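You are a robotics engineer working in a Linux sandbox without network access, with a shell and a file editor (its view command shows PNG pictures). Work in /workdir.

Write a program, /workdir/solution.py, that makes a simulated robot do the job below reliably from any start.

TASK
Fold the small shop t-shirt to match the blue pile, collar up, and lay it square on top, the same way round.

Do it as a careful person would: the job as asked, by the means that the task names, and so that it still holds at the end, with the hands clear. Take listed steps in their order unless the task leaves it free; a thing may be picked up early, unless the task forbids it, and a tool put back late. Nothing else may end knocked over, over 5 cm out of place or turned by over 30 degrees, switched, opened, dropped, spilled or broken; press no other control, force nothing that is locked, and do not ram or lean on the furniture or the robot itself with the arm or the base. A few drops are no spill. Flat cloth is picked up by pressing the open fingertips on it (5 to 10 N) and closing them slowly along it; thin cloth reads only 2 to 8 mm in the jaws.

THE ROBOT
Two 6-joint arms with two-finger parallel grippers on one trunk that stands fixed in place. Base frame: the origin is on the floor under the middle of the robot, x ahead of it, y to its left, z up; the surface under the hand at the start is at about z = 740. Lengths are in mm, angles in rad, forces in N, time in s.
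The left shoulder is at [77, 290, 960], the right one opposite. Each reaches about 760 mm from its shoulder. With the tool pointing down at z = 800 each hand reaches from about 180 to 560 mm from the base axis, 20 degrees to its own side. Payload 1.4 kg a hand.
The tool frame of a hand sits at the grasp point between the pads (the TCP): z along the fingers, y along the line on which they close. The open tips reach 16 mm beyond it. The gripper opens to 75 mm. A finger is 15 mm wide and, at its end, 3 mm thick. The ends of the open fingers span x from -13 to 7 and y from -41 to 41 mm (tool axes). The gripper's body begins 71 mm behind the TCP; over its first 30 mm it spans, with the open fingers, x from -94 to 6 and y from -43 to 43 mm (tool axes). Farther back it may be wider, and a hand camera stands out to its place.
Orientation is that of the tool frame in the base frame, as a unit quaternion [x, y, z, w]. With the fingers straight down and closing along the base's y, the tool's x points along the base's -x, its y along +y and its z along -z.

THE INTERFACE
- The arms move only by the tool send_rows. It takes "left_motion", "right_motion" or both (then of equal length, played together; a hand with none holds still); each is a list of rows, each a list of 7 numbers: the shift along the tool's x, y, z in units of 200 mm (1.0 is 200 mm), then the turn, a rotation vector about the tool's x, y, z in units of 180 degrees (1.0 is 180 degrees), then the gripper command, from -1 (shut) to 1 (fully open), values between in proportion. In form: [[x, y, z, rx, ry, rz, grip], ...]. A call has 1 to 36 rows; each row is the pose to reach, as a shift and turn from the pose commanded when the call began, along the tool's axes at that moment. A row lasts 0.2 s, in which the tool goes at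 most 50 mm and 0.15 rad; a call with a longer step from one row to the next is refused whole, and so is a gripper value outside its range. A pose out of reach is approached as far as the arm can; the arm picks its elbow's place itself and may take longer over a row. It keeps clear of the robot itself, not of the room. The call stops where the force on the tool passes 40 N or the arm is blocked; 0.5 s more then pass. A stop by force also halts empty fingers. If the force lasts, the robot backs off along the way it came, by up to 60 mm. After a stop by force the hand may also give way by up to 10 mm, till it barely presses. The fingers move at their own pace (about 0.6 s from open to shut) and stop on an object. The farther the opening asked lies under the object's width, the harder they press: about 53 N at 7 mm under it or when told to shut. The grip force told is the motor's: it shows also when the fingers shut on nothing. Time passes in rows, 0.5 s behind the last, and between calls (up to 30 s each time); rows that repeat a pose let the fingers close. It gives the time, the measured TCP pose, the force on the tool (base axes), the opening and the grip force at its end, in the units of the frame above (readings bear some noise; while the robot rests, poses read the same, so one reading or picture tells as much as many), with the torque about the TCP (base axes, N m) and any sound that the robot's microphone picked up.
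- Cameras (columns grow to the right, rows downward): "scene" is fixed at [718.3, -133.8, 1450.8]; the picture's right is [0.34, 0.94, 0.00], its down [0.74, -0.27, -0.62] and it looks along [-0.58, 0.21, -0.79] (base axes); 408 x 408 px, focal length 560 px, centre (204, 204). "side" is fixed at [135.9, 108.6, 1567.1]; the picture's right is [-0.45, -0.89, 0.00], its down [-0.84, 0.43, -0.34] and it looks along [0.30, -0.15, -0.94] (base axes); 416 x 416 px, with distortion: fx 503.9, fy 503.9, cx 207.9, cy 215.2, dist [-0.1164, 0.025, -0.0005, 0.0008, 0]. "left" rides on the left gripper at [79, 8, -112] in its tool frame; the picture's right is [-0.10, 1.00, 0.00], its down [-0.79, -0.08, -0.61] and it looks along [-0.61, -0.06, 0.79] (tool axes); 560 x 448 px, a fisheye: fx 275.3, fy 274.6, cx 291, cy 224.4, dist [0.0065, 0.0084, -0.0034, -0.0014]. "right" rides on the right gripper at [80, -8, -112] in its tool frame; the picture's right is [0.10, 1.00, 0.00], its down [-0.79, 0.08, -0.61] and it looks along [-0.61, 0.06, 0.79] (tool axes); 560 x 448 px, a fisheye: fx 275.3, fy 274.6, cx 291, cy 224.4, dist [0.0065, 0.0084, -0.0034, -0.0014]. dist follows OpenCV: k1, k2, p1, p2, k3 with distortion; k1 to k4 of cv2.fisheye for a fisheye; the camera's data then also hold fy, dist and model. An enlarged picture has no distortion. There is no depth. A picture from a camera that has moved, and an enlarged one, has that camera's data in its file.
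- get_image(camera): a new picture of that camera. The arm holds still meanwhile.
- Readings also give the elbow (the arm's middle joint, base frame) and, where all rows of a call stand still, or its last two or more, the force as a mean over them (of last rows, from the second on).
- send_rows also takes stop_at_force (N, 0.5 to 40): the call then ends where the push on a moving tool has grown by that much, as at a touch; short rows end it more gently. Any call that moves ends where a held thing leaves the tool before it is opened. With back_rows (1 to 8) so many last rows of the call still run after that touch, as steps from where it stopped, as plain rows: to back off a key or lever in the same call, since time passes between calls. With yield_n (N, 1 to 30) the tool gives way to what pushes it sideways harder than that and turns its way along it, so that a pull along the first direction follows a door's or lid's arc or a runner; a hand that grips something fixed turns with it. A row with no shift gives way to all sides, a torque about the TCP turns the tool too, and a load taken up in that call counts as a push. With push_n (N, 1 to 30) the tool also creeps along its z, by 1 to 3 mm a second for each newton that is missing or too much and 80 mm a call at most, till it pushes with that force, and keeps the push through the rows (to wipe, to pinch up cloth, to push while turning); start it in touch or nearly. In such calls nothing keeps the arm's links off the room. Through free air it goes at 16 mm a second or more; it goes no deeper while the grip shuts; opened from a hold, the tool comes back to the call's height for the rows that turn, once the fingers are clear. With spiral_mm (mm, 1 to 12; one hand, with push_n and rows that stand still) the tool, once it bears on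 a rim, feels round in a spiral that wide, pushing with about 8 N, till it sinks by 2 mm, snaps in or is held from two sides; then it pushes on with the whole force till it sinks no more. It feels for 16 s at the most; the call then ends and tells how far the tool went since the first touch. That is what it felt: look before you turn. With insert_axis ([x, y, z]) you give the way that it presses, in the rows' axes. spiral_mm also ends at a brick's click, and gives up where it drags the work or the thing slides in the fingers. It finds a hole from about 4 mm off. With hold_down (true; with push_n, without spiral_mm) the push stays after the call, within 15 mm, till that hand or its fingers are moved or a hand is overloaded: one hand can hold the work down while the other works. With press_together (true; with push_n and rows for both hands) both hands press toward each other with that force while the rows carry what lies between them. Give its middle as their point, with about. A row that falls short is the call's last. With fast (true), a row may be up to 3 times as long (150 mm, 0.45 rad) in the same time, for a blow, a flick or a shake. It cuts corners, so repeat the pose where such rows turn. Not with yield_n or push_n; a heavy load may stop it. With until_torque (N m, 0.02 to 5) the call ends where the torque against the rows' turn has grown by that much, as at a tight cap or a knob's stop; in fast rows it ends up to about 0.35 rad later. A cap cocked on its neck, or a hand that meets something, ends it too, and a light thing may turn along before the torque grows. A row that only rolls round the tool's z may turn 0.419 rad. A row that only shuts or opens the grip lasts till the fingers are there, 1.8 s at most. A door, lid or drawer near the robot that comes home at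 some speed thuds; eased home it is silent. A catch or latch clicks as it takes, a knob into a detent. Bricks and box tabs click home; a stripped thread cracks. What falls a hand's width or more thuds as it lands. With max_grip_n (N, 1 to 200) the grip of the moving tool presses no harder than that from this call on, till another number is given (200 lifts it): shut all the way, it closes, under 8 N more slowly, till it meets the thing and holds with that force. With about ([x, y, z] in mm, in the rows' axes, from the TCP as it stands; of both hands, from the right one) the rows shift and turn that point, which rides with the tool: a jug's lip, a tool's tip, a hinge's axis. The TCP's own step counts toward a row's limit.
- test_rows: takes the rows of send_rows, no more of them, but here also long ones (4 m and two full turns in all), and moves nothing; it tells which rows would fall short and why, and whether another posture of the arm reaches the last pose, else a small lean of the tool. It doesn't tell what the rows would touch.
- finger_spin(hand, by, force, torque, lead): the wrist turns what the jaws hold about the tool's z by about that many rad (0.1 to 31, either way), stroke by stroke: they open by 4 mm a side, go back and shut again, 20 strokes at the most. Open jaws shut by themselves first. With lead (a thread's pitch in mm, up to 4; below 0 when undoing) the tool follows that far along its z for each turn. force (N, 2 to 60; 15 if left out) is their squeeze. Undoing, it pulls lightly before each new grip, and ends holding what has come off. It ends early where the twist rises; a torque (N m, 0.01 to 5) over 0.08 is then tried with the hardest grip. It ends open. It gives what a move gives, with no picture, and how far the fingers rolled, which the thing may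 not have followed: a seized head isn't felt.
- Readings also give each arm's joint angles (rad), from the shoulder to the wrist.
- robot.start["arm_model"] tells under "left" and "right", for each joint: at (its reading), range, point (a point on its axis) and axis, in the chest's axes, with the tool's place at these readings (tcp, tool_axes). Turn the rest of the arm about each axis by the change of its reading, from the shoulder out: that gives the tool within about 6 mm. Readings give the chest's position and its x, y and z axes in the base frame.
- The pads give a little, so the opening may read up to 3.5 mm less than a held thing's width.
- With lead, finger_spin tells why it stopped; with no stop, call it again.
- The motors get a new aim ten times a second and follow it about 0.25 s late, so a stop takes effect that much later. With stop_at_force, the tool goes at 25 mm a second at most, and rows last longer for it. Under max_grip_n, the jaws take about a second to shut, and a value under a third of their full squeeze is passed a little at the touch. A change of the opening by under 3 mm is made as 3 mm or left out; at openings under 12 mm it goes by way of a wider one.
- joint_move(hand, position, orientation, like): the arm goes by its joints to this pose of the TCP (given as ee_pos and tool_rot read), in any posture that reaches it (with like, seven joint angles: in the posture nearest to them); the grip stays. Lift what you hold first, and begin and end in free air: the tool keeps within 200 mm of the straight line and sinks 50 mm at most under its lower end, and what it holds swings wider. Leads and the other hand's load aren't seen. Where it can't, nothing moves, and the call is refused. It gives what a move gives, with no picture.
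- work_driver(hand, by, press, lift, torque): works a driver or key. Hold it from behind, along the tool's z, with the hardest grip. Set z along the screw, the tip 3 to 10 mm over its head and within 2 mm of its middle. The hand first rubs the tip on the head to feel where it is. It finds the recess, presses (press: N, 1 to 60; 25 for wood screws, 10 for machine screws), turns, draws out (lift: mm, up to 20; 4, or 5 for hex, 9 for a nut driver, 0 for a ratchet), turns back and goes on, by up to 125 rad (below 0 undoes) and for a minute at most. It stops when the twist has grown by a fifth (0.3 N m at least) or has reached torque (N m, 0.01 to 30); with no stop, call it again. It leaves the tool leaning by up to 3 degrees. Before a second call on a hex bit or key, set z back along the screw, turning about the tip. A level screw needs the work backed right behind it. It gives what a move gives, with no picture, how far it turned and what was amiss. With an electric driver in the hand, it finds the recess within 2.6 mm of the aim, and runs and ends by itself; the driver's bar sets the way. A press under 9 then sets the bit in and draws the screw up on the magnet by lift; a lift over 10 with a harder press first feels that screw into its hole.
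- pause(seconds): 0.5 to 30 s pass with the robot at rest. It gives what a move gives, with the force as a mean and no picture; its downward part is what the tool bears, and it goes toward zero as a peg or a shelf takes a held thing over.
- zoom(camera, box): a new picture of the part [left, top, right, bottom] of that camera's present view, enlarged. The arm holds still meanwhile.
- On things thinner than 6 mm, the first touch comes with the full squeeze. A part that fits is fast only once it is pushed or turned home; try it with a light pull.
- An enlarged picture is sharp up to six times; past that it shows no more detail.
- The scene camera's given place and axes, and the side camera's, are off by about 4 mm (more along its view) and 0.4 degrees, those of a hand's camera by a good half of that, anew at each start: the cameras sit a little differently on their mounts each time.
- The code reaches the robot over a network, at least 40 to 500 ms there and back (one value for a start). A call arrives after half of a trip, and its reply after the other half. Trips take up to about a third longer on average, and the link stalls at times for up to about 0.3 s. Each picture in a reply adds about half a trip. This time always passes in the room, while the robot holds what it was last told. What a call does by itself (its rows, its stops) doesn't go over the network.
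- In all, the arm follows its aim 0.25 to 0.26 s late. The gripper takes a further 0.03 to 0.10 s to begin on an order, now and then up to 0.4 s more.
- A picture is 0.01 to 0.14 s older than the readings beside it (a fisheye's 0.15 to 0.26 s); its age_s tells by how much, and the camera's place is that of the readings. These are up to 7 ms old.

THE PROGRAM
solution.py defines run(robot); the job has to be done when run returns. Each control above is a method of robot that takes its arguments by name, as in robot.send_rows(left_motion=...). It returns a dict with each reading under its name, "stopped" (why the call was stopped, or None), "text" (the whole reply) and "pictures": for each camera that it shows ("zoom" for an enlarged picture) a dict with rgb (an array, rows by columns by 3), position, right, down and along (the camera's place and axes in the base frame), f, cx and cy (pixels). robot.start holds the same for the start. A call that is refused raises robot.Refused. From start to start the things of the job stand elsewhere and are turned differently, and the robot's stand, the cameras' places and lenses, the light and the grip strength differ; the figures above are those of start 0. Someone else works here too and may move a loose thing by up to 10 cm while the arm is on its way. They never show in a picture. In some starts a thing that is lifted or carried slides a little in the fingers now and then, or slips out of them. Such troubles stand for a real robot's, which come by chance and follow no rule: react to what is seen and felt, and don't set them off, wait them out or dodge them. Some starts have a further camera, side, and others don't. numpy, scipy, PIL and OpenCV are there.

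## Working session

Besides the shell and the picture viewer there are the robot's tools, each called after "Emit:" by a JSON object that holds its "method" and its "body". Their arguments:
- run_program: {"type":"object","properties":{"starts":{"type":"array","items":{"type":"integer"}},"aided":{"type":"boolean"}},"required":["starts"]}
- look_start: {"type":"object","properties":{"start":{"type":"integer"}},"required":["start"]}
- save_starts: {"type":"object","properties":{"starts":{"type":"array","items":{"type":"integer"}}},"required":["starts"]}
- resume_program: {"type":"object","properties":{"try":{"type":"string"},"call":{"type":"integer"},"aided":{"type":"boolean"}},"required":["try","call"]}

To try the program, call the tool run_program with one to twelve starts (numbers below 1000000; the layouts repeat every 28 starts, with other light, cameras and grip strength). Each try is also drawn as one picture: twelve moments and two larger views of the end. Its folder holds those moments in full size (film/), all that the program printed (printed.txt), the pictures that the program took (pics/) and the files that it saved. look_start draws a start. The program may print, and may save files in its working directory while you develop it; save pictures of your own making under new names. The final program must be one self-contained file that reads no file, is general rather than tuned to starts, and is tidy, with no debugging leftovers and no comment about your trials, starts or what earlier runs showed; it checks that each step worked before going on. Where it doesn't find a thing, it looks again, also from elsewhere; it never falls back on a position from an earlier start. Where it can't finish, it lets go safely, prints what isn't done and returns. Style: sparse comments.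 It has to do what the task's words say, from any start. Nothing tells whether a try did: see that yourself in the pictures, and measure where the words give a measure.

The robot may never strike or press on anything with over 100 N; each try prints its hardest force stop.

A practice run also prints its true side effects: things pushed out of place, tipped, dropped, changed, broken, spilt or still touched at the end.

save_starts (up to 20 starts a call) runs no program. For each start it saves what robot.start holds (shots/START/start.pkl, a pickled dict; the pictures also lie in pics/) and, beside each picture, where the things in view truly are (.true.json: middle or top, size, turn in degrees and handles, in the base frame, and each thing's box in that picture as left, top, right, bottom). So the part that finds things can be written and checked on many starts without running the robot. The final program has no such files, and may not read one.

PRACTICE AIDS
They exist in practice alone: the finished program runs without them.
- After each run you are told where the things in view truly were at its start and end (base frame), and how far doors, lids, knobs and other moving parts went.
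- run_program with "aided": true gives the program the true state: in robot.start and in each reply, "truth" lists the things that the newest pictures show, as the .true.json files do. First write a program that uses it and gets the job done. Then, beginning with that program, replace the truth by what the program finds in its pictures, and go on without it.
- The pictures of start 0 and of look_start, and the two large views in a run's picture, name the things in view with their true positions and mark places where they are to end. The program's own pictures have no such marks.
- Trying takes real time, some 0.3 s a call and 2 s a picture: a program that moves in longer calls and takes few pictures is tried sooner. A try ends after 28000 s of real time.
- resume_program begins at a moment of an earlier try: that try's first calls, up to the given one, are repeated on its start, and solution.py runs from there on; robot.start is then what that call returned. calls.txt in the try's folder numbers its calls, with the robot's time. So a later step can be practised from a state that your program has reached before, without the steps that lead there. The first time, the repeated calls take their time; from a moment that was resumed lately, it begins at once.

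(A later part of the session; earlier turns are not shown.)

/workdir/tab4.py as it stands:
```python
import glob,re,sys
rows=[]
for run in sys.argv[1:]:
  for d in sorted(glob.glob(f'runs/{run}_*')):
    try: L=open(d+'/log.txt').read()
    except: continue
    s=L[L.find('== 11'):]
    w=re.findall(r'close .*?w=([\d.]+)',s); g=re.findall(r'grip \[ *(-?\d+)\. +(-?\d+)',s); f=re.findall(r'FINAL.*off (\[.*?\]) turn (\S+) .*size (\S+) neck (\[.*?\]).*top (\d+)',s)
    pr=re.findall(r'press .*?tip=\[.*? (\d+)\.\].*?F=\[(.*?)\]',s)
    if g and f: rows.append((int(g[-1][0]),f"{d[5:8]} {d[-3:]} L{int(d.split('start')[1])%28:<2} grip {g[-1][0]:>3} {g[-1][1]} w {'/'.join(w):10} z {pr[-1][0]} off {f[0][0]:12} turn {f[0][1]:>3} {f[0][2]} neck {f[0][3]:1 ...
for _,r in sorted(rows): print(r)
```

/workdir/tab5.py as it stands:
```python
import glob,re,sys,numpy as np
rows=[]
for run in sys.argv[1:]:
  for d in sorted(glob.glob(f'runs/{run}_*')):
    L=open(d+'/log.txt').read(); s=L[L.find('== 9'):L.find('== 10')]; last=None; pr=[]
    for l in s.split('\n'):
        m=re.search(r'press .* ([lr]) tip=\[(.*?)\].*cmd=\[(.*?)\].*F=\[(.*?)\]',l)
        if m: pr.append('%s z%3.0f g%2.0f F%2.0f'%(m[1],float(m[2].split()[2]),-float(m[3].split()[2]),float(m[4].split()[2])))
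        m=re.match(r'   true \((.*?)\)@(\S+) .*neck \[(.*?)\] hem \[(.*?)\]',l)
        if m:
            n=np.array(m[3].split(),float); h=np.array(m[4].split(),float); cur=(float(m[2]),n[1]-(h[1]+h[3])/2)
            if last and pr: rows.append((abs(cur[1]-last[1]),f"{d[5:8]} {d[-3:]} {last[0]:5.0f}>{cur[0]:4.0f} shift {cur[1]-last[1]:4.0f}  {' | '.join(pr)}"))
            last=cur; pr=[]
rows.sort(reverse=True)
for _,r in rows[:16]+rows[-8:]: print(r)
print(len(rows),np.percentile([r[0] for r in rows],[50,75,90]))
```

Emit:
{"method": "run_program", "body": {"starts": [651,663,669,671,652,647,648,657,659,660,645,656], "aided": true}}

```text
start 651: the program ran to its end; ended at 465 s after 263 calls; force stops 0; side effects: none; picture: runs/076_start651/film.png
truly, at the start (base frame, mm): small shop t-shirt middle [520.0, 143.0, 742.0], its own corners (two of the hem, then the upper outer ends) [[287.0, -73.0, 742.0], [238.0, 289.0, 743.0], [608.0, 433.0, 743.0], [683.0, -111.0, 743.0]], the middle of its top edge [742.0, 174.0, 742.0], 100% lying open
truly, at the end (base frame, mm): small shop t-shirt middle [553.0, -407.0, 794.0], its own corners (two of the hem, then the upper outer ends) [[664.0, -333.0, 793.0], [646.0, -464.0, 783.0], [596.0, -460.0, 795.0], [593.0, -379.0, 786.0]], the middle of its top edge [660.0, -403.0, 785.0], 28% lying open; folded blue t-shirt middle [554.0, -400.0, 771.0], turned -82.0 degrees; folded blue t-shirt middle [565.0, -389.0, 750.0], turned -85.0 degrees

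start 663: the program ran to its end; ended at 527 s after 288 calls; force stops 0; side effects: none; picture: runs/076_start663/film.png
truly, at the start (base frame, mm): small shop t-shirt middle [547.0, 82.0, 742.0], its own corners (two of the hem, then the upper outer ends) [[301.0, -119.0, 742.0], [275.0, 245.0, 743.0], [653.0, 365.0, 743.0], [694.0, -183.0, 743.0]], the middle of its top edge [770.0, 98.0, 742.0], 100% lying open
truly, at the end (base frame, mm): small shop t-shirt middle [532.0, -443.0, 795.0], its own corners (two of the hem, then the upper outer ends) [[659.0, -421.0, 792.0], [583.0, -524.0, 783.0], [500.0, -549.0, 800.0], [585.0, -346.0, 789.0]], the middle of its top edge [632.0, -487.0, 787.0], 28% lying open; folded blue t-shirt middle [534.0, -435.0, 771.0], turned -108.0 degrees; folded blue t-shirt middle [544.0, -434.0, 750.0], turned -110.0 degrees

start 669: the program ran to its end; ended at 411 s after 283 calls; force stops 0; side effects: none; picture: runs/076_start669/film.png
truly, at the start (base frame, mm): small shop t-shirt middle [501.0, 48.0, 742.0], its own corners (two of the hem, then the upper outer ends) [[286.0, -185.0, 742.0], [208.0, 171.0, 743.0], [567.0, 343.0, 743.0], [683.0, -193.0, 743.0]], the middle of its top edge [720.0, 96.0, 742.0], 100% lying open
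truly, at the end (base frame, mm): small shop t-shirt middle [489.0, -427.0, 794.0], its own corners (two of the hem, then the upper outer ends) [[594.0, -454.0, 791.0], [560.0, -489.0, 799.0], [468.0, -524.0, 800.0], [487.0, -477.0, 804.0]], the middle of its top edge [599.0, -470.0, 785.0], 27% lying open; folded blue t-shirt middle [496.0, -419.0, 771.0], turned -118.0 degrees; folded blue t-shirt middle [506.0, -416.0, 750.0], turned -121.0 degrees

start 671: the program ran to its end; ended at 411 s after 277 calls; force stops 0; side effects: none; picture: runs/076_start671/film.png
truly, at the start (base frame, mm): small shop t-shirt middle [554.0, 101.0, 742.0], its own corners (two of the hem, then the upper outer ends) [[314.0, -107.0, 742.0], [277.0, 256.0, 743.0], [652.0, 387.0, 743.0], [708.0, -159.0, 743.0]], the middle of its top edge [777.0, 124.0, 742.0], 100% lying open
truly, at the end (base frame, mm): small shop t-shirt middle [509.0, -416.0, 795.0], its own corners (two of the hem, then the upper outer ends) [[624.0, -435.0, 793.0], [566.0, -485.0, 783.0], [491.0, -506.0, 793.0], [557.0, -381.0, 790.0]], the middle of its top edge [601.0, -464.0, 784.0], 27% lying open; folded blue t-shirt middle [510.0, -421.0, 771.0], turned -115.0 degrees; folded blue t-shirt middle [520.0, -416.0, 750.0], turned -118.0 degrees

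start 652: the program ran to its end; ended at 363 s after 240 calls; force stops 0; side effects: none; picture: runs/076_start652/film.png
truly, at the start (base frame, mm): small shop t-shirt middle [479.0, -76.0, 742.0], its own corners (two of the hem, then the upper outer ends) [[306.0, -341.0, 742.0], [171.0, -3.0, 743.0], [495.0, 226.0, 743.0], [699.0, -283.0, 743.0]], the middle of its top edge [687.0, 8.0, 742.0], 100% lying open; folded blue t-shirt middle [442.0, -534.0, 771.0], turned -88.0 degrees; folded blue t-shirt middle [451.0, -528.0, 750.0], turned -90.0 degrees
truly, at the end (base frame, mm): small shop t-shirt middle [434.0, -554.0, 795.0], its own corners (two of the hem, then the upper outer ends) [[534.0, -506.0, 793.0], [533.0, -563.0, 791.0], [440.0, -638.0, 772.0], [467.0, -496.0, 791.0]], the middle of its top edge [543.0, -564.0, 790.0], 27% lying open; folded blue t-shirt middle [442.0, -534.0, 771.0], turned -88.0 degrees; folded blue t-shirt middle [451.0, -528.0, 750.0], turned -90.0 degrees; red pack middle [413.0, 720.0, 751.0], turned 0.0 degrees; laptop charger middle [298.0, 815.0, 753.0], turned -90.0 degrees; blue mouse middle [383.0, 815.0, 754.0], turned -90.0 degrees

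start 647: the program ran to its end; ended at 542 s after 271 calls; force stops 0; side effects: none; picture: runs/076_start647/film.png
truly, at the start (base frame, mm): small shop t-shirt middle [555.0, 155.0, 742.0], its own corners (two of the hem, then the upper outer ends) [[289.0, -19.0, 742.0], [302.0, 346.0, 743.0], [691.0, 425.0, 743.0], [673.0, -124.0, 743.0]], the middle of its top edge [779.0, 147.0, 742.0], 100% lying open
truly, at the end (base frame, mm): small shop t-shirt middle [460.0, -400.0, 796.0], its own corners (two of the hem, then the upper outer ends) [[575.0, -409.0, 793.0], [532.0, -469.0, 789.0], [470.0, -489.0, 802.0], [519.0, -333.0, 790.0]], the middle of its top edge [557.0, -446.0, 786.0], 27% lying open; folded blue t-shirt middle [462.0, -398.0, 771.0], turned -114.0 degrees; folded blue t-shirt middle [472.0, -394.0, 750.0], turned -117.0 degrees

start 648: the program ran to its end; ended at 481 s after 272 calls; force stops 0; side effects: none; picture: runs/076_start648/film.png
truly, at the start (base frame, mm): small shop t-shirt middle [535.0, -62.0, 742.0], its own corners (two of the hem, then the upper outer ends) [[272.0, -239.0, 742.0], [279.0, 125.0, 743.0], [667.0, 210.0, 743.0], [657.0, -339.0, 743.0]], the middle of its top edge [759.0, -66.0, 742.0], 100% lying open
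truly, at the end (base frame, mm): small shop t-shirt middle [466.0, -542.0, 795.0], its own corners (two of the hem, then the upper outer ends) [[579.0, -540.0, 798.0], [532.0, -612.0, 789.0], [456.0, -645.0, 805.0], [516.0, -480.0, 792.0]], the middle of its top edge [574.0, -556.0, 793.0], 28% lying open; folded blue t-shirt middle [469.0, -550.0, 771.0], turned -103.0 degrees; folded blue t-shirt middle [479.0, -552.0, 750.0], turned -106.0 degrees; red pack middle [463.0, 770.0, 751.0], turned 0.0 degrees

start 657: the program ran to its end; ended at 425 s after 242 calls; force stops 0; side effects: none; picture: runs/076_start657/film.png
truly, at the start (base frame, mm): small shop t-shirt middle [500.0, -27.0, 742.0], its own corners (two of the hem, then the upper outer ends) [[272.0, -248.0, 742.0], [215.0, 112.0, 743.0], [582.0, 265.0, 743.0], [669.0, -278.0, 743.0]], the middle of its top edge [721.0, 9.0, 742.0], 100% lying open; folded blue t-shirt middle [482.0, -499.0, 771.0], turned -88.0 degrees
truly, at the end (base frame, mm): small shop t-shirt middle [473.0, -503.0, 795.0], its own corners (two of the hem, then the upper outer ends) [[572.0, -452.0, 794.0], [550.0, -532.0, 785.0], [518.0, -571.0, 807.0], [518.0, -518.0, 804.0]], the middle of its top edge [567.0, -493.0, 783.0], 27% lying open; folded blue t-shirt middle [482.0, -499.0, 771.0], turned -88.0 degrees; folded blue t-shirt middle [491.0, -493.0, 750.0], turned -90.0 degrees; red pack middle [463.0, 770.0, 751.0], turned 0.0 degrees

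start 659: the program ran to its end; ended at 460 s after 283 calls; force stops 0; side effects: none; picture: runs/076_start659/film.png
truly, at the start (base frame, mm): small shop t-shirt middle [480.0, 123.0, 742.0], its own corners (two of the hem, then the upper outer ends) [[205.0, -36.0, 742.0], [237.0, 328.0, 743.0], [630.0, 386.0, 743.0], [583.0, -161.0, 743.0]], the middle of its top edge [703.0, 104.0, 742.0], 100% lying open; folded blue t-shirt middle [416.0, -400.0, 771.0], turned -114.0 degrees; folded blue t-shirt middle [426.0, -396.0, 750.0], turned -116.0 degrees
truly, at the end (base frame, mm): small shop t-shirt middle [407.0, -407.0, 795.0], its own corners (two of the hem, then the upper outer ends) [[535.0, -413.0, 794.0], [489.0, -482.0, 786.0], [398.0, -501.0, 794.0], [446.0, -308.0, 790.0]], the middle of its top edge [507.0, -449.0, 791.0], 28% lying open; folded blue t-shirt middle [416.0, -400.0, 771.0], turned -114.0 degrees; folded blue t-shirt middle [426.0, -396.0, 750.0], turned -116.0 degrees

start 660: the program ran to its end; ended at 386 s after 252 calls; force stops 0; side effects: none; picture: runs/076_start660/film.png
truly, at the start (base frame, mm): small shop t-shirt middle [537.0, 105.0, 742.0], its own corners (two of the hem, then the upper outer ends) [[312.0, -119.0, 742.0], [250.0, 241.0, 743.0], [616.0, 396.0, 743.0], [708.0, -145.0, 743.0]], the middle of its top edge [758.0, 142.0, 742.0], 100% lying open; folded blue t-shirt middle [440.0, -367.0, 771.0], turned -98.0 degrees; folded blue t-shirt middle [449.0, -371.0, 750.0], turned -101.0 degrees
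truly, at the end (base frame, mm): small shop t-shirt middle [431.0, -381.0, 793.0], its own corners (two of the hem, then the upper outer ends) [[546.0, -347.0, 791.0], [525.0, -450.0, 783.0], [468.0, -439.0, 793.0], [458.0, -403.0, 798.0]], the middle of its top edge [544.0, -394.0, 794.0], 27% lying open; folded blue t-shirt middle [440.0, -367.0, 771.0], turned -98.0 degrees; folded blue t-shirt middle [449.0, -371.0, 750.0], turned -101.0 degrees

start 645: the program ran to its end; ended at 410 s after 263 calls; force stops 0; side effects: none; picture: runs/076_start645/film.png
truly, at the start (base frame, mm): small shop t-shirt middle [505.0, -23.0, 742.0], its own corners (two of the hem, then the upper outer ends) [[236.0, -192.0, 742.0], [255.0, 172.0, 743.0], [646.0, 244.0, 743.0], [617.0, -304.0, 743.0]], the middle of its top edge [729.0, -35.0, 742.0], 100% lying open; folded blue t-shirt middle [424.0, -450.0, 771.0], turned -70.0 degrees; folded blue t-shirt middle [433.0, -438.0, 750.0], turned -73.0 degrees
truly, at the end (base frame, mm): small shop t-shirt middle [426.0, -463.0, 795.0], its own corners (two of the hem, then the upper outer ends) [[517.0, -387.0, 792.0], [520.0, -475.0, 783.0], [478.0, -474.0, 796.0], [411.0, -346.0, 786.0]], the middle of its top edge [524.0, -431.0, 786.0], 28% lying open; folded blue t-shirt middle [424.0, -450.0, 771.0], turned -70.0 degrees; folded blue t-shirt middle [433.0, -438.0, 750.0], turned -73.0 degrees; red pack middle [463.0, 770.0, 751.0], turned 0.0 degrees

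start 656: the program ran to its end; ended at 422 s after 264 calls; force stops 0; side effects: none; picture: runs/076_start656/film.png
truly, at the start (base frame, mm): small shop t-shirt middle [506.0, 65.0, 742.0], its own corners (two of the hem, then the upper outer ends) [[248.0, -120.0, 742.0], [245.0, 245.0, 743.0], [631.0, 341.0, 743.0], [635.0, -208.0, 743.0]], the middle of its top edge [730.0, 67.0, 742.0], 100% lying open; folded blue t-shirt middle [414.0, -452.0, 771.0], turned -88.0 degrees; folded blue t-shirt middle [422.0, -447.0, 750.0], turned -91.0 degrees
truly, at the end (base frame, mm): small shop t-shirt middle [407.0, -455.0, 796.0], its own corners (two of the hem, then the upper outer ends) [[507.0, -409.0, 794.0], [488.0, -492.0, 786.0], [460.0, -428.0, 787.0], [423.0, -473.0, 797.0]], the middle of its top edge [513.0, -460.0, 783.0], 26% lying open; folded blue t-shirt middle [414.0, -452.0, 771.0], turned -88.0 degrees; folded blue t-shirt middle [422.0, -447.0, 750.0], turned -91.0 degrees
```

```bash
cd /workdir && ls && python3 tab4.py 076; python3 tab5.py 076; grep MISSED runs/076_*/log.txt; wc -l src/*
```

```text
__pycache__
base.txt
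beam.py
berth.py
build.py
cal1.pkl
cal1.py
cal2.py
cam.py
dry.py
dryall.sh
e1.py
e2.py
e3.py
final.sh
final_060.py
judge.py
kin.py
layouts.pkl
lib0.py
mid.py
mont.py
o1.py
ov.py
pair.py
pics
piles.py
runs
shots
slv.py
sn.py
snaps.py
solution.py
src
src_old
src_v1
src_v2
src_v3
src_v4
src_v5
src_v6
src_v7
st.py
start0
stiff.py
sum.sh
survey.py
sv.py
t1.py
t2.py
tab.py
tab2.py
tab3.py
tab4.py
tab5.py
tcal.py
tile.py
tl.py
tp.py
tp2.py
tpl.py
v
076 645 L1  grip -25 -63 w 8.2        z 752 off [ -7. -16.]  turn   1 203x218 neck [107.  -3.]  top 819
076 657 L13 grip -11 -62 w 8.2        z 753 off [-9.  1.]    turn   2 216x207 neck [94. -1.]    top 826
076 659 L15 grip -10 -63 w 8.6        z 750 off [ 1. -6.]    turn   1 222x204 neck [102.  -3.]  top 825
076 656 L12 grip  -9 -65 w 7.8        z 748 off [-8. -2.]    turn  -2 203x209 neck [106.  -7.]  top 833
076 648 L4  grip  -4 -59 w 9.2        z 758 off [-7. 16.]    turn  -2 191x221 neck [111.   6.]  top 825
076 652 L8  grip  -3 -67 w 8.7        z 757 off [ -6. -12.]  turn   0 212x201 neck [106. -23.]  top 824
076 647 L3  grip  -1 -70 w 8.8        z 754 off [ 3. -5.]    turn  -2 201x214 neck [103.   3.]  top 828
076 671 L27 grip  -1 -66 w 6.8        z 755 off [-1.  7.]    turn  -2 212x204 neck [102.  -3.]  top 821
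076 651 L7  grip   0 -71 w 7.8        z 756 off [ 0. -4.]    turn  -1 218x214 neck [104. -13.]  top 831
076 663 L19 grip  -0 -64 w 9.4        z 755 off [5. 1.]      turn  -3 214x212 neck [105. -16.]  top 829
076 660 L16 grip   3 -72 w 7.0        z 758 off [ -4. -12.]  turn   4 216x208 neck [110.  -7.]  top 822
076 669 L25 grip  13 -60 w 8.4        z 747 off [ 0. -1.]    turn   2 219x197 neck [114.   1.]  top 819
076 648   -66> -16 shift   10  l z753 g27 F 6 | r z750 g18 F10
076 647   -72> -19 shift    8  l z752 g27 F 7 | r z747 g23 F 9
076 659   -73> -23 shift    6  l z751 g31 F 8 | r z745 g20 F 9
076 651  -104> -51 shift    6  l z739 g31 F 8 | r z746 g22 F10
076 663  -119> -70 shift    6  l z743 g28 F 8 | r z743 g23 F10
076 660  -110> -60 shift    6  l z747 g28 F 8 | r z745 g27 F11
076 648  -179>-124 shift    6  l z753 g29 F 9 | r z748 g19 F10
076 669   -72> -28 shift    5  l z744 g29 F 8 | r z741 g24 F10
076 656  -117> -59 shift    5  l z743 g31 F 8 | r z738 g20 F10
076 656   -59>  -2 shift    5  l z747 g30 F 7 | r z742 g23 F12
076 651  -167>-104 shift   -4  l z743 g30 F 8 | r z749 g18 F10
076 645    70>  15 shift   -4  l z747 g21 F11 | r z744 g28 F 9
076 663   -20> -14 shift    4  r z747 g24 F 4
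076 652   -98> -49 shift    4  l z745 g32 F10 | r z746 g19 F11
076 648  -124> -66 shift   -4  l z749 g31 F 8 | r z744 g19 F10
076 669  -116> -72 shift    4  l z740 g29 F 9 | r z737 g25 F11
076 659  -129> -73 shift    0  l z746 g28 F 7 | r z740 g23 F10
076 659   -23> -20 shift    0  r z741 g22 F 5
076 656  -177>-117 shift   -0  l z748 g28 F 9 | r z741 g17 F10
076 652   -49>  -4 shift    0  l z750 g32 F 7 | r z749 g24 F11
076 645  -178> 126 shift   -0  l z746 g20 F11 | r z745 g29 F 9
076 671   -23> -22 shift    0  r z747 g24 F 4
076 647  -177>-124 shift    0  l z751 g29 F 8 | r z748 g22 F11
076 647  -124> -72 shift    0  l z748 g30 F 9 | r z742 g22 F 9
42 [2.75 4.5  6.  ]
runs/076_start645/log.txt:  MISSED the shirt does not lie square on the pile
runs/076_start645/log.txt:  MISSED the shirt does not lie square on the pile
runs/076_start663/log.txt:  MISSED the shirt does not lie square on the pile
  182 src/a_base.py
  273 src/b_view.py
  175 src/c_hands.py
  467 src/d_job.py
  108 src/dbg.py
   17 src/e10.py
   12 src/e11.py
   16 src/e12.py
   23 src/e13.py
   26 src/e14.py
   29 src/e15.py
   26 src/e16.py
   32 src/e17.py
   23 src/e18.py
   15 src/e19.py
   40 src/e4.py
   15 src/e5.py
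   14 src/e6.py
   27 src/e7.py
   34 src/e8.py
   39 src/e9.py
    4 src/f1.py
   17 src/f2.py
   20 src/g1.py
   14 src/g2.py
   16 src/g3.py
   77 src/g4.py
   83 src/x_common.py
   13 src/z_run.py
 1837 total
```

```bash
cd /workdir && cat src/a_base.py src/b_view.py
```

```text
"""Fold a t-shirt that lies face down and lay it square on the pile of folded ones."""
from contextlib import suppress
from functools import partial

import cv2
import numpy as np
from scipy.spatial.transform import Rotation

HANDS = ("left", "right")
SIDE = {"left": 1, "right": -1}
TABLE = 740.0
CLOTH = TABLE + 2
UP = np.array([0.0, 0.0, 1.0])
TIP = np.array([-2.0, 0.0, 16.0])
JOINTS = [0, 1, 3, 4, 5, 6]
QUARTERS = (0.25, 0.5, 0.75, 1)
STRAIGHTEST_ELBOW = 0.7
EMPTY = 0.4  # shut fingers that read less hold nothing


class Failed(Exception):
    """The job cannot go on."""


class Missed(Failed):
    """A step went amiss and may be tried again."""


def turn(vector):
    return cv2.Rodrigues(np.asarray(vector, float))[0]


def turn_between(a, b):
    return Rotation.from_matrix(b @ a.T).as_rotvec()


def skew(v):
    return np.array([[0, -v[2], v[1]], [v[2], 0, -v[0]], [-v[1], v[0], 0]])


def unit(v):
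    return np.asarray(v, float) / (np.linalg.norm(v) + 1e-12)


def heading(v):
    return np.degrees(np.arctan2(v[1], v[0]))


def wrap(angle, period=360):
    return (angle + period / 2) % period - period / 2


def spin(angle):
    c, s = np.cos(np.radians(angle)), np.sin(np.radians(angle))
    return np.array([[c, -s], [s, c]])


def toward(angle):
    return np.append(spin(angle)[:, 0], 0)


def at_height(p, z):
    return np.array([p[0], p[1], z], float)


def attitude(yaw, tilt=0.0, roll=0.0, lean=0.0):
    """Fingers down, tilted toward the heading yaw and leaning to its left; unrolled, they close across it."""
    R = Rotation.from_euler("ZYZ", [yaw, -tilt, roll], degrees=True).as_matrix() @ np.diag([-1.0, 1, -1])
    return R @ turn([-np.radians(lean), 0, 0])


def sideways(hand, yaw, inward, lean=0.0):
    """Fingers closing along the heading yaw and leaning that way, tilted toward the other hand's side."""
    return attitude(yaw - 90 * SIDE[hand], inward, lean=lean * SIDE[hand])


def blend(a, b, t):
    return turn(turn_between(a, b) * t) @ a


class Frame:
    """A place on the table: u runs toward the collar, v to the left of it."""

    def __init__(self, origin, angle):
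        self.origin, self.angle = np.array(origin[:2], float), float(angle)

    def __call__(self, u, v, z=CLOTH):
        return at_height(self.origin + spin(self.angle) @ [u, v], z)

    def place(self, points):
        return self.origin + points @ spin(self.angle).T

    def local(self, points):
        return (np.asarray(points)[..., :2] - self.origin) @ spin(self.angle)


class Arm:
    """Kinematics, and a linear model of how the true hand differs from the one that is read."""

    # joint offsets, tool mount, sag of the pitch joints, base mount
    PRIOR = np.r_[0.008, 0.012, 0.025, 0.05, 0.035, 0.05, np.repeat([0.03, 3, 0.02, 0.005, 5], 3)]

    def __init__(self, name, start):
        model = start["arm_model"][name]
        chest, axes = np.array(start["chest position"]), np.array(start["chest axes"]).T
        self.at = np.array(model["at"])[JOINTS]
        self.low, self.high = np.array(model["range"])[JOINTS].T + [[0.06], [-0.06]]
        self.low[2] = STRAIGHTEST_ELBOW
        self.points = chest + np.array(model["point"])[JOINTS] @ axes.T
        self.axes = np.array([unit(axes @ model["axis"][j]) for j in JOINTS])
        self.tcp = chest + axes @ model["tcp"]
        self.tool = Rotation.from_matrix(axes @ np.array(model["tool_axes"]).T).as_matrix()
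        self.base = self.points[0][:2]
        self.error = np.zeros(len(self.PRIOR))

    def forward(self, q):
        """The TCP and its attitude as read, their Jacobian, and a point on each joint's axis."""
        R, t, points, axes = np.eye(3), np.zeros(3), [], []
        for point, axis, angle in zip(self.points, self.axes, q - self.at):
            points.append(R @ point + t)
            axes.append(R @ axis)
            step = turn(axis * angle)
            t, R = t + R @ (point - step @ point), R @ step
        P, points, axes = R @ self.tcp + t, np.array(points), np.array(axes)
        return P, R @ self.tool, np.vstack([axes.T, np.cross(axes, P - points).T]), points

    def basis(self, P, R, J, points):
        """The turn and shift at the TCP that each error term causes."""
        outward = unit(at_height(points[3] - points[0], 0))
        masses = [(points[2], 0.8), (points[3], 0.7), ((P + points[4]) / 2, 1.0)]
        load = [sum(m * (p - points[k + 1]) @ outward for p, m in masses[k:]) / 1000 for k in range(3)]
        tool, mount = np.zeros((6, 6)), np.eye(6)
        tool[:3, :3] = tool[3:, 3:] = R
        mount[3:, :3] = -skew(P - points[0])
        return np.hstack([J, tool, J[:, 1:4] * load, mount])

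    def tip(self, q):
        """The true place and attitude of the fingertips, and their Jacobian."""
        P, R, J, points = self.forward(q)
        twist = self.basis(P, R, J, points) @ self.error
        R = turn(twist[:3]) @ R
        return P + twist[3:] + R @ TIP, R, np.vstack([J[:3], J[3:] - skew(R @ TIP) @ J[:3]])

    def solve(self, tip, R, q=None):
        """Joint angles that bring the fingertips to tip, in the attitude R or the nearest to it."""
        if q is None:
            q = np.array([np.radians(self.bearing(tip)) * self.axes[0][2], 0.6, 1.7, 0.6, np.pi / 2, 0])
        weight = np.array([15.0] * 3 + [1] * 3)
        for _ in range(40):
            p, r, J = self.tip(q)
            miss, J = np.r_[turn_between(r, R), tip - p] * weight, J * weight[:, None]
            for _ in range(3):
                step = np.linalg.solve(J.T @ J + 10 * np.eye(6), J.T @ miss)
                blocked = (q <= self.low) & (step < 0) | (q >= self.high) & (step > 0)
                if not blocked.any():
                    break
                J[:, blocked] = 0
            q = np.clip(q + step * 0.4 / max(0.4, np.abs(step).max()), self.low, self.high)
            if np.abs(step).max() < 2e-3:
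                break
        return q

    def strain(self, tip, R):
        """How far a pose lies out of reach, in degrees plus millimetres."""
        p, r, _ = self.tip(self.solve(tip, R))
        return np.linalg.norm(p - tip) + np.degrees(np.linalg.norm(turn_between(r, R)))

    def stance(self, tip, yaw):
        """The most upright attitude that reaches the tip; near the trunk it tilts back to keep the camera clear."""
        beyond = tip + 15 * toward(self.bearing(tip)) + 15 * UP
        tilts = range(-15 if tip[0] < 330 else 0, 42, 3)
        return attitude(yaw, next((t for t in tilts if self.strain(beyond, attitude(yaw, t)) < 1.5), 42))

    def easy(self, tip, yaw, lean=0.0):
        """The tip, and an attitude that is tilted only when it is very near or far."""
        return tip, attitude(yaw, np.interp(self.distance(tip), (170, 260, 480, 600), (-18, 2, 2, 18)), lean=lean)

    def bearing(self, p):
        return heading(p[:2] - self.base)

    def distance(self, p):
        return np.linalg.norm(p[:2] - self.base)


class View:
    """A picture, its camera's pose, and which of its pixels show cloth or table."""

    def __init__(self, picture, arm=None, q=None, extra=np.zeros(6)):
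        self.picture, self.arm = picture, arm
        self.given = np.array(picture["position"], float), np.c_[picture["right"], picture["down"], picture["along"]]
        self.pivot, self.basis = self.given[0], None
        if arm:
            self.pivot, self.basis = arm.forward(q)[0], arm.basis(*arm.forward(q))
        self.extra = extra
        self.update()
        rgb = cv2.GaussianBlur(picture["rgb"].astype(np.float32), (0, 0), 0.8)
        self.blueness = (rgb[..., 2] - rgb[..., 0]) / (rgb.sum(2) + 15)
        self.blue = cv2.morphologyEx(np.uint8(self.blueness > 0.11), cv2.MORPH_OPEN, np.ones((3, 3), np.uint8))
        self.wood = np.uint8(self.blueness < -0.12)
        self.border = self.edges()
        red = rgb[..., 0] / (np.median(rgb[..., 0][self.blue > 0]) + 1 if self.blue.any() else 255)
        self.pale = np.uint8((red > 2) & (self.wood == 0))

    def update(self):
        twist = self.extra + (self.basis @ self.arm.error if self.arm else 0)
        R = turn(twist[:3])
        self.position, self.axes = self.pivot + twist[3:] + R @ (self.given[0] - self.pivot), R @ self.given[1]

    def project(self, points):
        c = self.picture
        x, y, z = np.moveaxis((np.asarray(points, float) - self.position) @ self.axes, -1, 0)
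        k = c.get("dist")
        if c.get("model") == "fisheye":
            r = np.hypot(x, y) + 1e-9
            t = np.arctan2(r, z)
            gain = t * np.polyval([*k[3::-1], 1], t * t) / r
            a, b, seen = x * gain, y * gain, t < 1.05
        else:
            a, b = x / np.maximum(z, 1e-3), y / np.maximum(z, 1e-3)
            r2 = a * a + b * b
            seen = (z > 0) & (r2 < 1.2)
            if k is not None:
                gain = np.polyval([k[4], k[1], k[0], 1], r2)
                a, b = (a * gain + 2 * k[2] * a * b + k[3] * (r2 + 2 * a * a),
                        b * gain + 2 * k[3] * a * b + k[2] * (r2 + 2 * b * b))
        return np.where(seen, c["cx"] + c["f"] * a, -99), np.where(seen, c["cy"] + c.get("fy", c["f"]) * b, -99)

    def rays(self, pixels):
        c = self.picture
        p = (pixels - [c["cx"], c["cy"]]) / [c["f"], c.get("fy", c["f"])]
        k = c.get("dist")
        if c.get("model") == "fisheye":
            t = r = np.linalg.norm(p, axis=1) + 1e-9
            for _ in range(5):
                t = r / np.polyval([*k[3::-1], 1], t * t)
            return np.c_[p * (np.sin(t) / r)[:, None], np.cos(t)]
        if k is not None and len(p):
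            p = cv2.undistortPoints(p[:, None], np.eye(3), np.array(k, float))[:, 0]
        d = np.c_[p, np.ones(len(p))]
        return d / np.linalg.norm(d, axis=1)[:, None]

    def on_plane(self, rays, z):
        d = rays @ self.axes.T
        return self.position + d * ((z - self.position[2]) / np.minimum(d[:, 2], -0.05))[:, None]

    def sample(self, image, points):
        u, v = self.project(points)
        return cv2.remap(image, np.float32(u - 0.5), np.float32(v - 0.5), cv2.INTER_LINEAR)

    def edges(self):
        """Rays to the border between cloth and table, and to points just outside it."""
        s, kernel = self.blueness, np.ones((7, 7), np.uint8)
        near = (cv2.dilate(self.blue, kernel) & cv2.dilate(self.wood, kernel)).astype(bool)
        slope = np.dstack(np.gradient(cv2.GaussianBlur(s, (0, 0), 1.5))[::-1])
        pixels, outward = [], []
        for dx, dy in ((1, 0), (0, 1)):
            a, b = s[:-1, :-1], s[dy:s.shape[0] - 1 + dy, dx:s.shape[1] - 1 + dx]
            y, x = np.nonzero((a * b < 0) & near[:-1, :-1])
            pixels.append(np.c_[x, y] + 0.5 + np.outer(a[y, x] / (a[y, x] - b[y, x]), [dx, dy]))
            outward.append(-slope[y, x])
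        pixels, outward = np.vstack(pixels)[::2], np.vstack(outward)[::2]
        outward /= np.linalg.norm(outward, axis=1)[:, None] + 1e-9
        return self.rays(pixels), self.rays(pixels + outward[:, ::-1] * [1, -1])

    def ground_edges(self, z):
        """Border points on the plane z, their outward normals, the sight's slope along these, and a pixel's size."""
        rays, along = self.border
        points = self.on_plane(rays, z)
        tangent = (self.on_plane(along, z) - points)[:, :2]
        normals = tangent[:, ::-1] * [1, -1] / (np.linalg.norm(tangent, axis=1)[:, None] + 1e-9)
        sight = points - self.position
        slope = -(sight[:, :2] * normals).sum(1) / sight[:, 2]
        return points, normals, slope, np.linalg.norm(sight, axis=1) / self.picture["f"] * np.hypot(1, slope)


class Map:
    """The plane z from above, as the votes of several views: above 0 cloth, below 0 table."""

    LOW, HIGH = np.array([60.0, -900.0]), np.array([960.0, 900.0])

    def __init__(self, views, z, cell, ignore=None):
        self.cell = cell
        x, y = np.meshgrid(*[np.arange(a, b, cell) for a, b in zip(self.LOW, self.HIGH)], indexing="ij")
        self.points = np.dstack([x, y, np.full(x.shape, z)])
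        self.votes, total = np.zeros(x.shape), np.zeros(x.shape)
        for view in views:
            sight = self.points - view.position
            weight = sight[..., 2] ** 2 / (sight ** 2).sum(2) ** 2 * view.picture["f"] ** 2
            vote = view.sample(np.float32(view.blue) - view.wood, self.points)
            self.votes += weight * vote
            total += weight * np.abs(vote)
        self.votes /= total + 1e-3
        if ignore is not None:
            self.votes[self.inside(ignore)] = 0

    def square(self, half):
        return np.ones((int(half / self.cell) * 2 + 1,) * 2, np.uint8)

    def inside(self, polygon):
        return filled((polygon - self.LOW) / self.cell, self.votes.shape) > 0

    def agreement(self, polygon, spot, radius):
        """How well the votes along the polygon's border, near the spot, bear it out, from -1 to 1."""
        inside = self.inside(polygon)
        band = cv2.morphologyEx(np.uint8(inside), cv2.MORPH_GRADIENT, self.square(35)) > 0
        near = np.linalg.norm(self.points[..., :2] - spot[:2], axis=2) < radius
        votes = (self.votes * (2 * inside - 1))[band & near]
        return votes.sum() / (np.abs(votes).sum() + 20)

    def search(self, polygon, angles):
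        """The frame in which the polygon matches the cloth best, and how well, from -1 to 1."""
        middle = (polygon.min(0) + polygon.max(0)) / 2
        half = int((np.linalg.norm(polygon - middle, axis=1).max() + 40) / self.cell)
        best = None, -1
        for angle in angles:
            shape = filled((polygon - middle) @ spin(angle).T / self.cell + half, (2 * half + 1,) * 2)
            kernel = np.float32(2 * shape) - cv2.dilate(shape, self.square(40))
            score = cv2.filter2D(self.votes, -1, kernel / np.abs(kernel).sum(), borderType=cv2.BORDER_CONSTANT)
            i = np.unravel_index(score.argmax(), score.shape)
            if score[i] > best[1]:
                best = Frame(Frame(self.points[i], angle)(*-middle), angle), score[i]
        return best


class Edges:
    """The border of cloth in several views, taken as a roll of this radius that lies at height z."""

    def __init__(self, views, z=CLOTH, radius=0.0, least_slope=-2.5, spot=np.zeros(2), within=np.inf):
        points, normals, slope, blur = map(np.concatenate, zip(*(v.ground_edges(z + radius) for v in views)))
        near = np.linalg.norm(points[:, :2] - spot[:2], axis=1) < within
        keep = near & (slope > least_slope) & (slope < 2.5) & (blur < 8)
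        self.points = (points[:, :2] - normals * (radius * (np.hypot(1, slope) - 1))[:, None])[keep]
        self.normals, self.blur = normals[keep], np.hypot(blur, radius * slope)[keep]

    def fit(self, shape, frame, spread, size=(), size_spread=(), gates=(14, 10, 7, 5, 3, 3)):
        """Refine the frame and the size parameters of the polygon shape(*size)."""
        def polygon(x):
            return Frame(x[:2], x[2]).place(shape(*x[3:]))
        start, prior = np.r_[frame.origin, frame.angle, size], np.r_[spread, spread, spread / 2, size_spread]
        x = start
        for gate in gates:
            k, t, distance, facing = nearest_sides(self.points, self.normals, polygon(x))
            scale = np.hypot(gate, self.blur)
            weight = (distance < 4 * scale) / (1 + (distance / scale) ** 2) / (5 * scale) ** 2
            misses = np.array([((self.points - p[k] - t[:, None] * (np.roll(p, -1, 0) - p)[k]) * facing).sum(1)
                               for p in map(polygon, np.vstack([x, x + 0.1 * np.eye(len(x))]))])
            J = (misses[1:] - misses[0]) / 0.1
            gradient = J * weight @ misses[0] + (x - start) / prior ** 2
            x = x - np.linalg.solve(J * weight @ J.T + np.diag(prior ** -2.0), gradient)
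        return Frame(x[:2], x[2]), x[3:]

    def reach(self, frame, near, far):
        """How far along u the middle of the border that faces that way lies, between near and far."""
        u, v = frame.local(self.points).T
        keep = (self.normals @ spin(frame.angle)[:, 0] > 0.5) & (u > near) & (u < far) & (np.abs(v) < 80)
        if keep.sum() < 5:
            return None
        order = np.argsort(u[keep])
        weight = np.cumsum(self.blur[keep][order] ** -2.0)
        return u[keep][order][np.searchsorted(weight, weight[-1] / 2)]


class Shirt:
    """The outline of the flat shirt, from the hem's corner round to the middle of the neck."""

    NECK = [(490, 70), (503, 56), (490, 35), (485, 0)]
    TYPICAL = np.array([(0, 182), (294, 183), (279, 219), (383, 283), (452, 168), *NECK], float)

    def __init__(self, frame):
        self.frame, self.half = frame, self.TYPICAL.copy()

    def outline(self):
        return joined(self.half, self.half)


def print_place(views, frame, z):
    """Where the print lies on a folded shirt, in its frame; None if there is none to be seen."""
    grid = np.dstack(np.meshgrid(np.arange(-92, 93, 4.0), np.arange(-92, 93, 4.0)))
    points = np.dstack([frame.place(grid), np.full(grid.shape[:2], z)])
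    pale, blue = (sum(v.sample(np.float32(getattr(v, kind)), points) for v in views) for kind in ("pale", "blue"))
    marked = pale > 0.4 * np.maximum(pale + blue, 1)
    return grid[marked].mean(0) if marked.sum() > 15 else None


def joined(left, right):
    return np.vstack([left, right[-2::-1] * [1, -1]])


def rectangle(length, width):
    return np.array([(-1, 1), (1, 1), (1, -1), (-1, -1)]) * [length / 2, width / 2]


def filled(polygon, shape):
    return cv2.fillPoly(np.zeros(shape, np.uint8), [np.int32(polygon[:, ::-1].round())], 1)


def nearest_sides(points, normals, polygon):
    """For each point the nearest side that faces its way: index, fraction along, distance, normal."""
    sides = np.roll(polygon, -1, 0) - polygon
    facing = sides[:, ::-1] * [-1, 1] / np.linalg.norm(sides, axis=1)[:, None]
    offset = points[:, None] - polygon
    t = np.clip((offset * sides).sum(2) / (sides ** 2).sum(1), 0, 1)
    distance = np.linalg.norm(offset - t[..., None] * sides, axis=2) + 1e3 * (normals @ facing.T < 0.6)
    k = distance.argmin(1)
    rows = np.arange(len(k))
    return k, t[rows, k], distance[rows, k], facing[k]


def calibrate(shirt, views, arms):
    """Fit the shirt's place and shape and the errors of arms and cameras to the outlines seen."""
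    n, m = len(shirt.half), len(Arm.PRIOR)
    first_view = 5 + 2 * n + 2 * m
    free = np.full((n, 2), 4.0)
    free[0, 0] = free[-1, 1] = 0.01
    prior = np.r_[500, 500, 1, 0.05, 0.05, free.ravel(), Arm.PRIOR, Arm.PRIOR,
                  np.concatenate([[0.005] * 3 + [1.5] * 3 if v.arm else [0.005] * 3 + [3] * 3 for v in views])]
    x, guess = np.zeros(len(prior)), shirt.frame
    vertex = np.r_[np.arange(n), np.arange(n - 2, -1, -1)]
    mirror = np.c_[np.ones(2 * n - 1), np.where(np.arange(2 * n - 1) < n, 1, -1)]
    slots = {arm: slice(5 + 2 * n + i * m, 5 + 2 * n + (i + 1) * m) for i, arm in enumerate(arms.values())}
    for gate in (40, 30, 20, 12, 8, 5, 3, 2, 2, 2, None):
        shirt.frame = Frame(guess.origin + x[:2], guess.angle + np.degrees(x[2]))
        shirt.half = Shirt.TYPICAL * (1 + x[3:5]) + x[5:5 + 2 * n].reshape(n, 2)
        for arm, slot in slots.items():
            arm.error = x[slot].copy()
        for i, view in enumerate(views):
            view.extra = x[first_view + 6 * i:first_view + 6 * i + 6].copy()
            view.update()
        if gate is None:
            return shirt
        H, g = np.diag(prior ** -2.0), -x / prior ** 2
        polygon, R = shirt.outline(), spin(shirt.frame.angle)
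        for i, view in enumerate(views):
            points, normals, _, blur = view.ground_edges(CLOTH)
            local = shirt.frame.local(points)
            k, t, distance, facing = nearest_sides(local, normals @ R, polygon)
            miss = ((local - polygon[k]) * facing).sum(1)
            J = np.zeros((len(k), len(x)))
            normal = facing @ R.T
            J[:, :2], J[:, 2] = -normal, local[:, 1] * facing[:, 0] - local[:, 0] * facing[:, 1]
            for end, share in ((k, 1 - t), ((k + 1) % len(polygon), t)):
                pull = -facing * mirror[end] * share[:, None]
                J[:, 3:5] += pull * Shirt.TYPICAL[vertex[end]]
                for axis in (0, 1):
                    J[np.arange(len(k)), 5 + 2 * vertex[end] + axis] += pull[:, axis]
            sight = points - view.position
            push = np.c_[normal, -(sight[:, :2] * normal).sum(1) / sight[:, 2]]
            twist = np.c_[np.cross(points - view.pivot, push), push]
            J[:, first_view + 6 * i:first_view + 6 * i + 6] = twist
            if view.arm:
                J[:, slots[view.arm]] = twist @ view.basis
            scale = np.hypot(gate, blur)
            weight = (distance < 4 * scale) / (1 + (distance / scale) ** 2) / (5 * scale) ** 2
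            H, g = H + J.T @ (J * weight[:, None]), g - J.T @ (weight * miss)
        x = x + np.linalg.solve(H, g)
```

```bash
cd /workdir && cat src/c_hands.py src/z_run.py
```

```text
class Hands:
    """Moves both hands; a waypoint is the true place of the fingertips, their attitude and the opening."""

    def __init__(self, robot):
        self.robot, self.state = robot, robot.start
        self.arms = {h: Arm(h, robot.start) for h in HANDS}
        self.command = {h: self.joints(h) for h in HANDS}
        self.goal = dict(self.command)
        self.opening = {h: self.width(h) for h in HANDS}

    def joints(self, hand):
        return np.array(self.state[hand + "_joint angles"])[JOINTS]

    def tip(self, hand):
        return self.arms[hand].tip(self.joints(hand))[:2]

    def aim(self, hand):
        return self.arms[hand].tip(self.goal[hand])[:2]

    def width(self, hand):
        return self.state[hand + "_width"]

    def push(self, hand):
        return self.state[hand + "_contact_force"][2]

    def give(self, hand):
        """How far the command lies under the fingertips."""
        return self.tip(hand)[0][2] - self.arms[hand].tip(self.command[hand])[0][2]

    def view(self, camera, extra=np.zeros(6)):
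        picture = self.robot.get_image(camera=camera)["pictures"][camera]
        return View(picture, self.arms[camera], self.joints(camera)) if camera in HANDS else View(picture, extra=extra)

    def row(self, hand, start, end):
        """The shift and turn, in the tool's axes, between two sets of joint angles."""
        (P, R), (p, r) = (self.arms[hand].forward(q[:6])[:2] for q in (start, end))
        return R.T @ (p - P), R.T @ turn_between(R, r)

    def spaced(self, rows):
        """The rows as vectors, with more put in where a step would be too long."""
        out = {h: [np.append(self.command[h], self.opening[h])] for h in rows}
        for ends in zip(*rows.values()):
            steps = [self.row(h, out[h][-1], q) for h, (q, _) in zip(rows, ends)]
            excess = max(max(np.linalg.norm(shift) / 44, np.linalg.norm(swing) / 0.13) for shift, swing in steps)
            for hand, end in zip(rows, ends):
                out[hand].extend(np.linspace(out[hand][-1], np.append(*end), int(excess) + 2)[1:])
        return {h: r[1:] for h, r in out.items()}

    def send(self, rows):
        """Play rows of (joint angles, opening) for one hand or both."""
        rows = self.spaced(rows)
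        for first in range(0, len(next(iter(rows.values()))), 36):
            motions = {}
            for hand, steps in rows.items():
                part = steps[first:first + 36]
                moves = [(*self.row(hand, self.command[hand], step), step[6]) for step in part]
                motions[hand + "_motion"] = [np.r_[shift / 200, swing / np.pi, np.clip(w / 37.5 - 1, -1, 1)].tolist()
                                             for shift, swing, w in moves]
            self.state = self.robot.send_rows(**motions)
            cut = self.state["stopped"] or "out of reach" in self.state["text"] and "a pose was out of reach"
            for hand, steps in rows.items():
                last = steps[first:first + 36][-1]
                self.command[hand], self.opening[hand] = last[:6], last[6]
                if cut:
                    self.command[hand] = self.goal[hand] = self.joints(hand)
            if cut:
                raise Missed(cut)

    def reset(self, hand):
        """In free air, make the robot's command again the one that is kept here."""
        P, R = self.arms[hand].forward(self.command[hand])[:2]
        orientation, like = Rotation.from_matrix(R).as_quat().tolist(), np.insert(self.command[hand], 2, 0).tolist()
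        self.state = self.robot.joint_move(hand=hand, position=P.tolist(), orientation=orientation, like=like)

    def follow(self, paths, speed=200, rest=0):
        """Each hand passes its waypoints on straight lines, in step with the other."""
        rows = {h: [(self.command[h], self.opening[h])] for h in paths}
        for points in zip(*paths.values()):
            legs = {h: self.leg(self.arms[h], rows[h][-1], *point) for h, point in zip(paths, points)}
            count = int(max(max(length / (0.2 * speed), swing / 0.1) for _, length, swing in legs.values())) + 1
            for hand, (at, _, _) in legs.items():
                rows[hand] += [at(t) for t in np.arange(1, count + 1) / count]
        self.goal.update({h: r[-1][0] for h, r in rows.items()})
        self.send({h: r[1:] + r[-1:] * rest for h, r in rows.items()})

    @staticmethod
    def leg(arm, start, tip, R, opening=None):
        (q0, w0), q1 = start, arm.solve(np.array(tip, float), R)
        a, b, w1 = arm.tip(q0)[0], arm.tip(q1)[0], w0 if opening is None else opening

        def at(t):
            q = q0 + (q1 - q0) * t
            return arm.solve(a + (b - a) * t, arm.tip(q)[1], q), w0 + (w1 - w0) * t
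        return at, np.linalg.norm(b - a), np.abs(q1 - q0)[3:].max()

    def go(self, goals, speed=200, rest=0):
        self.follow({h: [g] for h, g in goals.items()}, speed, rest)

    def creep(self, hand, tip, R):
        """A short move that allows for how far the joints now trail their command."""
        self.goal[hand] = self.arms[hand].solve(tip, R)
        step = self.goal[hand] - self.joints(hand)
        self.send({hand: [(self.command[hand] + step * t, self.opening[hand]) for t in QUARTERS]})

    def settle(self, hands):
        """Make up for the joints' friction."""
        lag = {h: np.clip(self.goal[h] - self.joints(h), -0.03, 0.03) for h in hands
               if np.linalg.norm(self.aim(h)[0] - self.tip(h)[0]) > 2.5}
        if lag:
            self.send({h: [(self.command[h] + lag[h], self.opening[h])] for h in lag})

    def shifted(self, hand, shift, swing=np.zeros(3)):
        """The present command, with the fingertips moved by shift and turned by swing."""
        arm = self.arms[hand]
        p, R, _ = arm.tip(self.command[hand])
        return arm.solve(p + shift, turn(swing) @ R, self.command[hand])

    def press(self, hands, force, first=14, deepest=22):
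        """Sink in steps till each hand bears on what lies under it, as its force or the arm's give shows."""
        step = dict.fromkeys(hands, first)
        for _ in range(9):
            self.send({h: [(self.shifted(h, -UP * d * t), self.opening[h]) for t in (0.5, 1)] for h, d in step.items()})
            step = {h: np.clip(1.5 * (force - self.push(h)), 4, 9) for h in hands
                    if self.give(h) < (deepest if self.push(h) < force - 0.7 else 9)}
            if not step:
                return
        raise Missed("the fingers did not come to rest on the cloth")

    def close(self, hands, drift=np.zeros(3), least=EMPTY):
        """Shut the fingers slowly, and check that each hand then holds something."""
        shares = np.minimum(np.arange(1, 9) / 6, 1)
        try:
            self.send({h: [(self.shifted(h, drift * t), self.opening[h] * (1 - t)) for t in shares] for h in hands})
        except Missed as stop:
            if "left the tool" not in str(stop):  # cloth that is still being gathered can read as lost
                raise
            self.send({h: [(self.shifted(h, -5 * UP), 0)] * 3 for h in hands})
        self.check_hold(hands, least)

    def check_hold(self, hands, least=EMPTY):
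        if any(self.width(h) < least for h in hands):
            raise Missed("the fingers have no hold of the cloth")

    def slide(self, paths, force, deepest=26):
        """Lead hands that press on the cloth through their waypoints, keeping up their push, and lift them."""
        for points in zip(*[path + path[-1:] for path in paths.values()]):
            rows = {}
            for hand, (p, R) in zip(paths, points):
                miss = at_height(p - self.tip(hand)[0], 0)
                lift = np.clip(max(1.3 * (self.push(hand) - force), self.give(hand) - deepest), -5, 5)
                step = unit(miss) * min(np.linalg.norm(miss), 60) + UP * lift
                swing = turn_between(self.arms[hand].tip(self.command[hand])[1], R)
                rows[hand] = [(self.shifted(hand, step * t, swing * t), self.opening[hand]) for t in QUARTERS]
            self.send(rows)
        ends = {h: self.tip(h) for h in paths}
        self.follow({h: [(p - self.give(h) * UP, R), (at_height(p, 850), R)] for h, (p, R) in ends.items()})

    def skim(self, hand, direction, length):
        """Advance a fingertip that rests on the table, easing off where it digs in."""
        start = self.tip(hand)[0]
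        for _ in range(10):
            left = length - (self.tip(hand)[0] - start) @ direction
            if left < 2.5:
                return
            lift = np.clip(min(self.push(hand) - 3, self.give(hand) - 2), -2, 7)
            step = direction * min(left, 7) * (self.push(hand) < 14) + UP * lift
            self.send({hand: [(self.shifted(hand, step * t), self.opening[hand]) for t in (0.5, 1)]})
        raise Missed("the finger does not slide under the cloth")

    def rise(self, z):
        low = [h for h in HANDS if self.aim(h)[0][2] < z - 5]
        if low:
            self.go({h: (at_height(self.aim(h)[0], z), self.aim(h)[1]) for h in low})


def run(robot):
    job = Job(robot)
    for name, step, recover in job.steps():
        try:
            job.attempt(step, recover)
        except Failed as reason:
            print(f"Not done: could not {name}: {reason}.")
            with suppress(Missed, robot.Refused):
                job.clear()
            return
    print("The shirt lies folded on the pile.")
```

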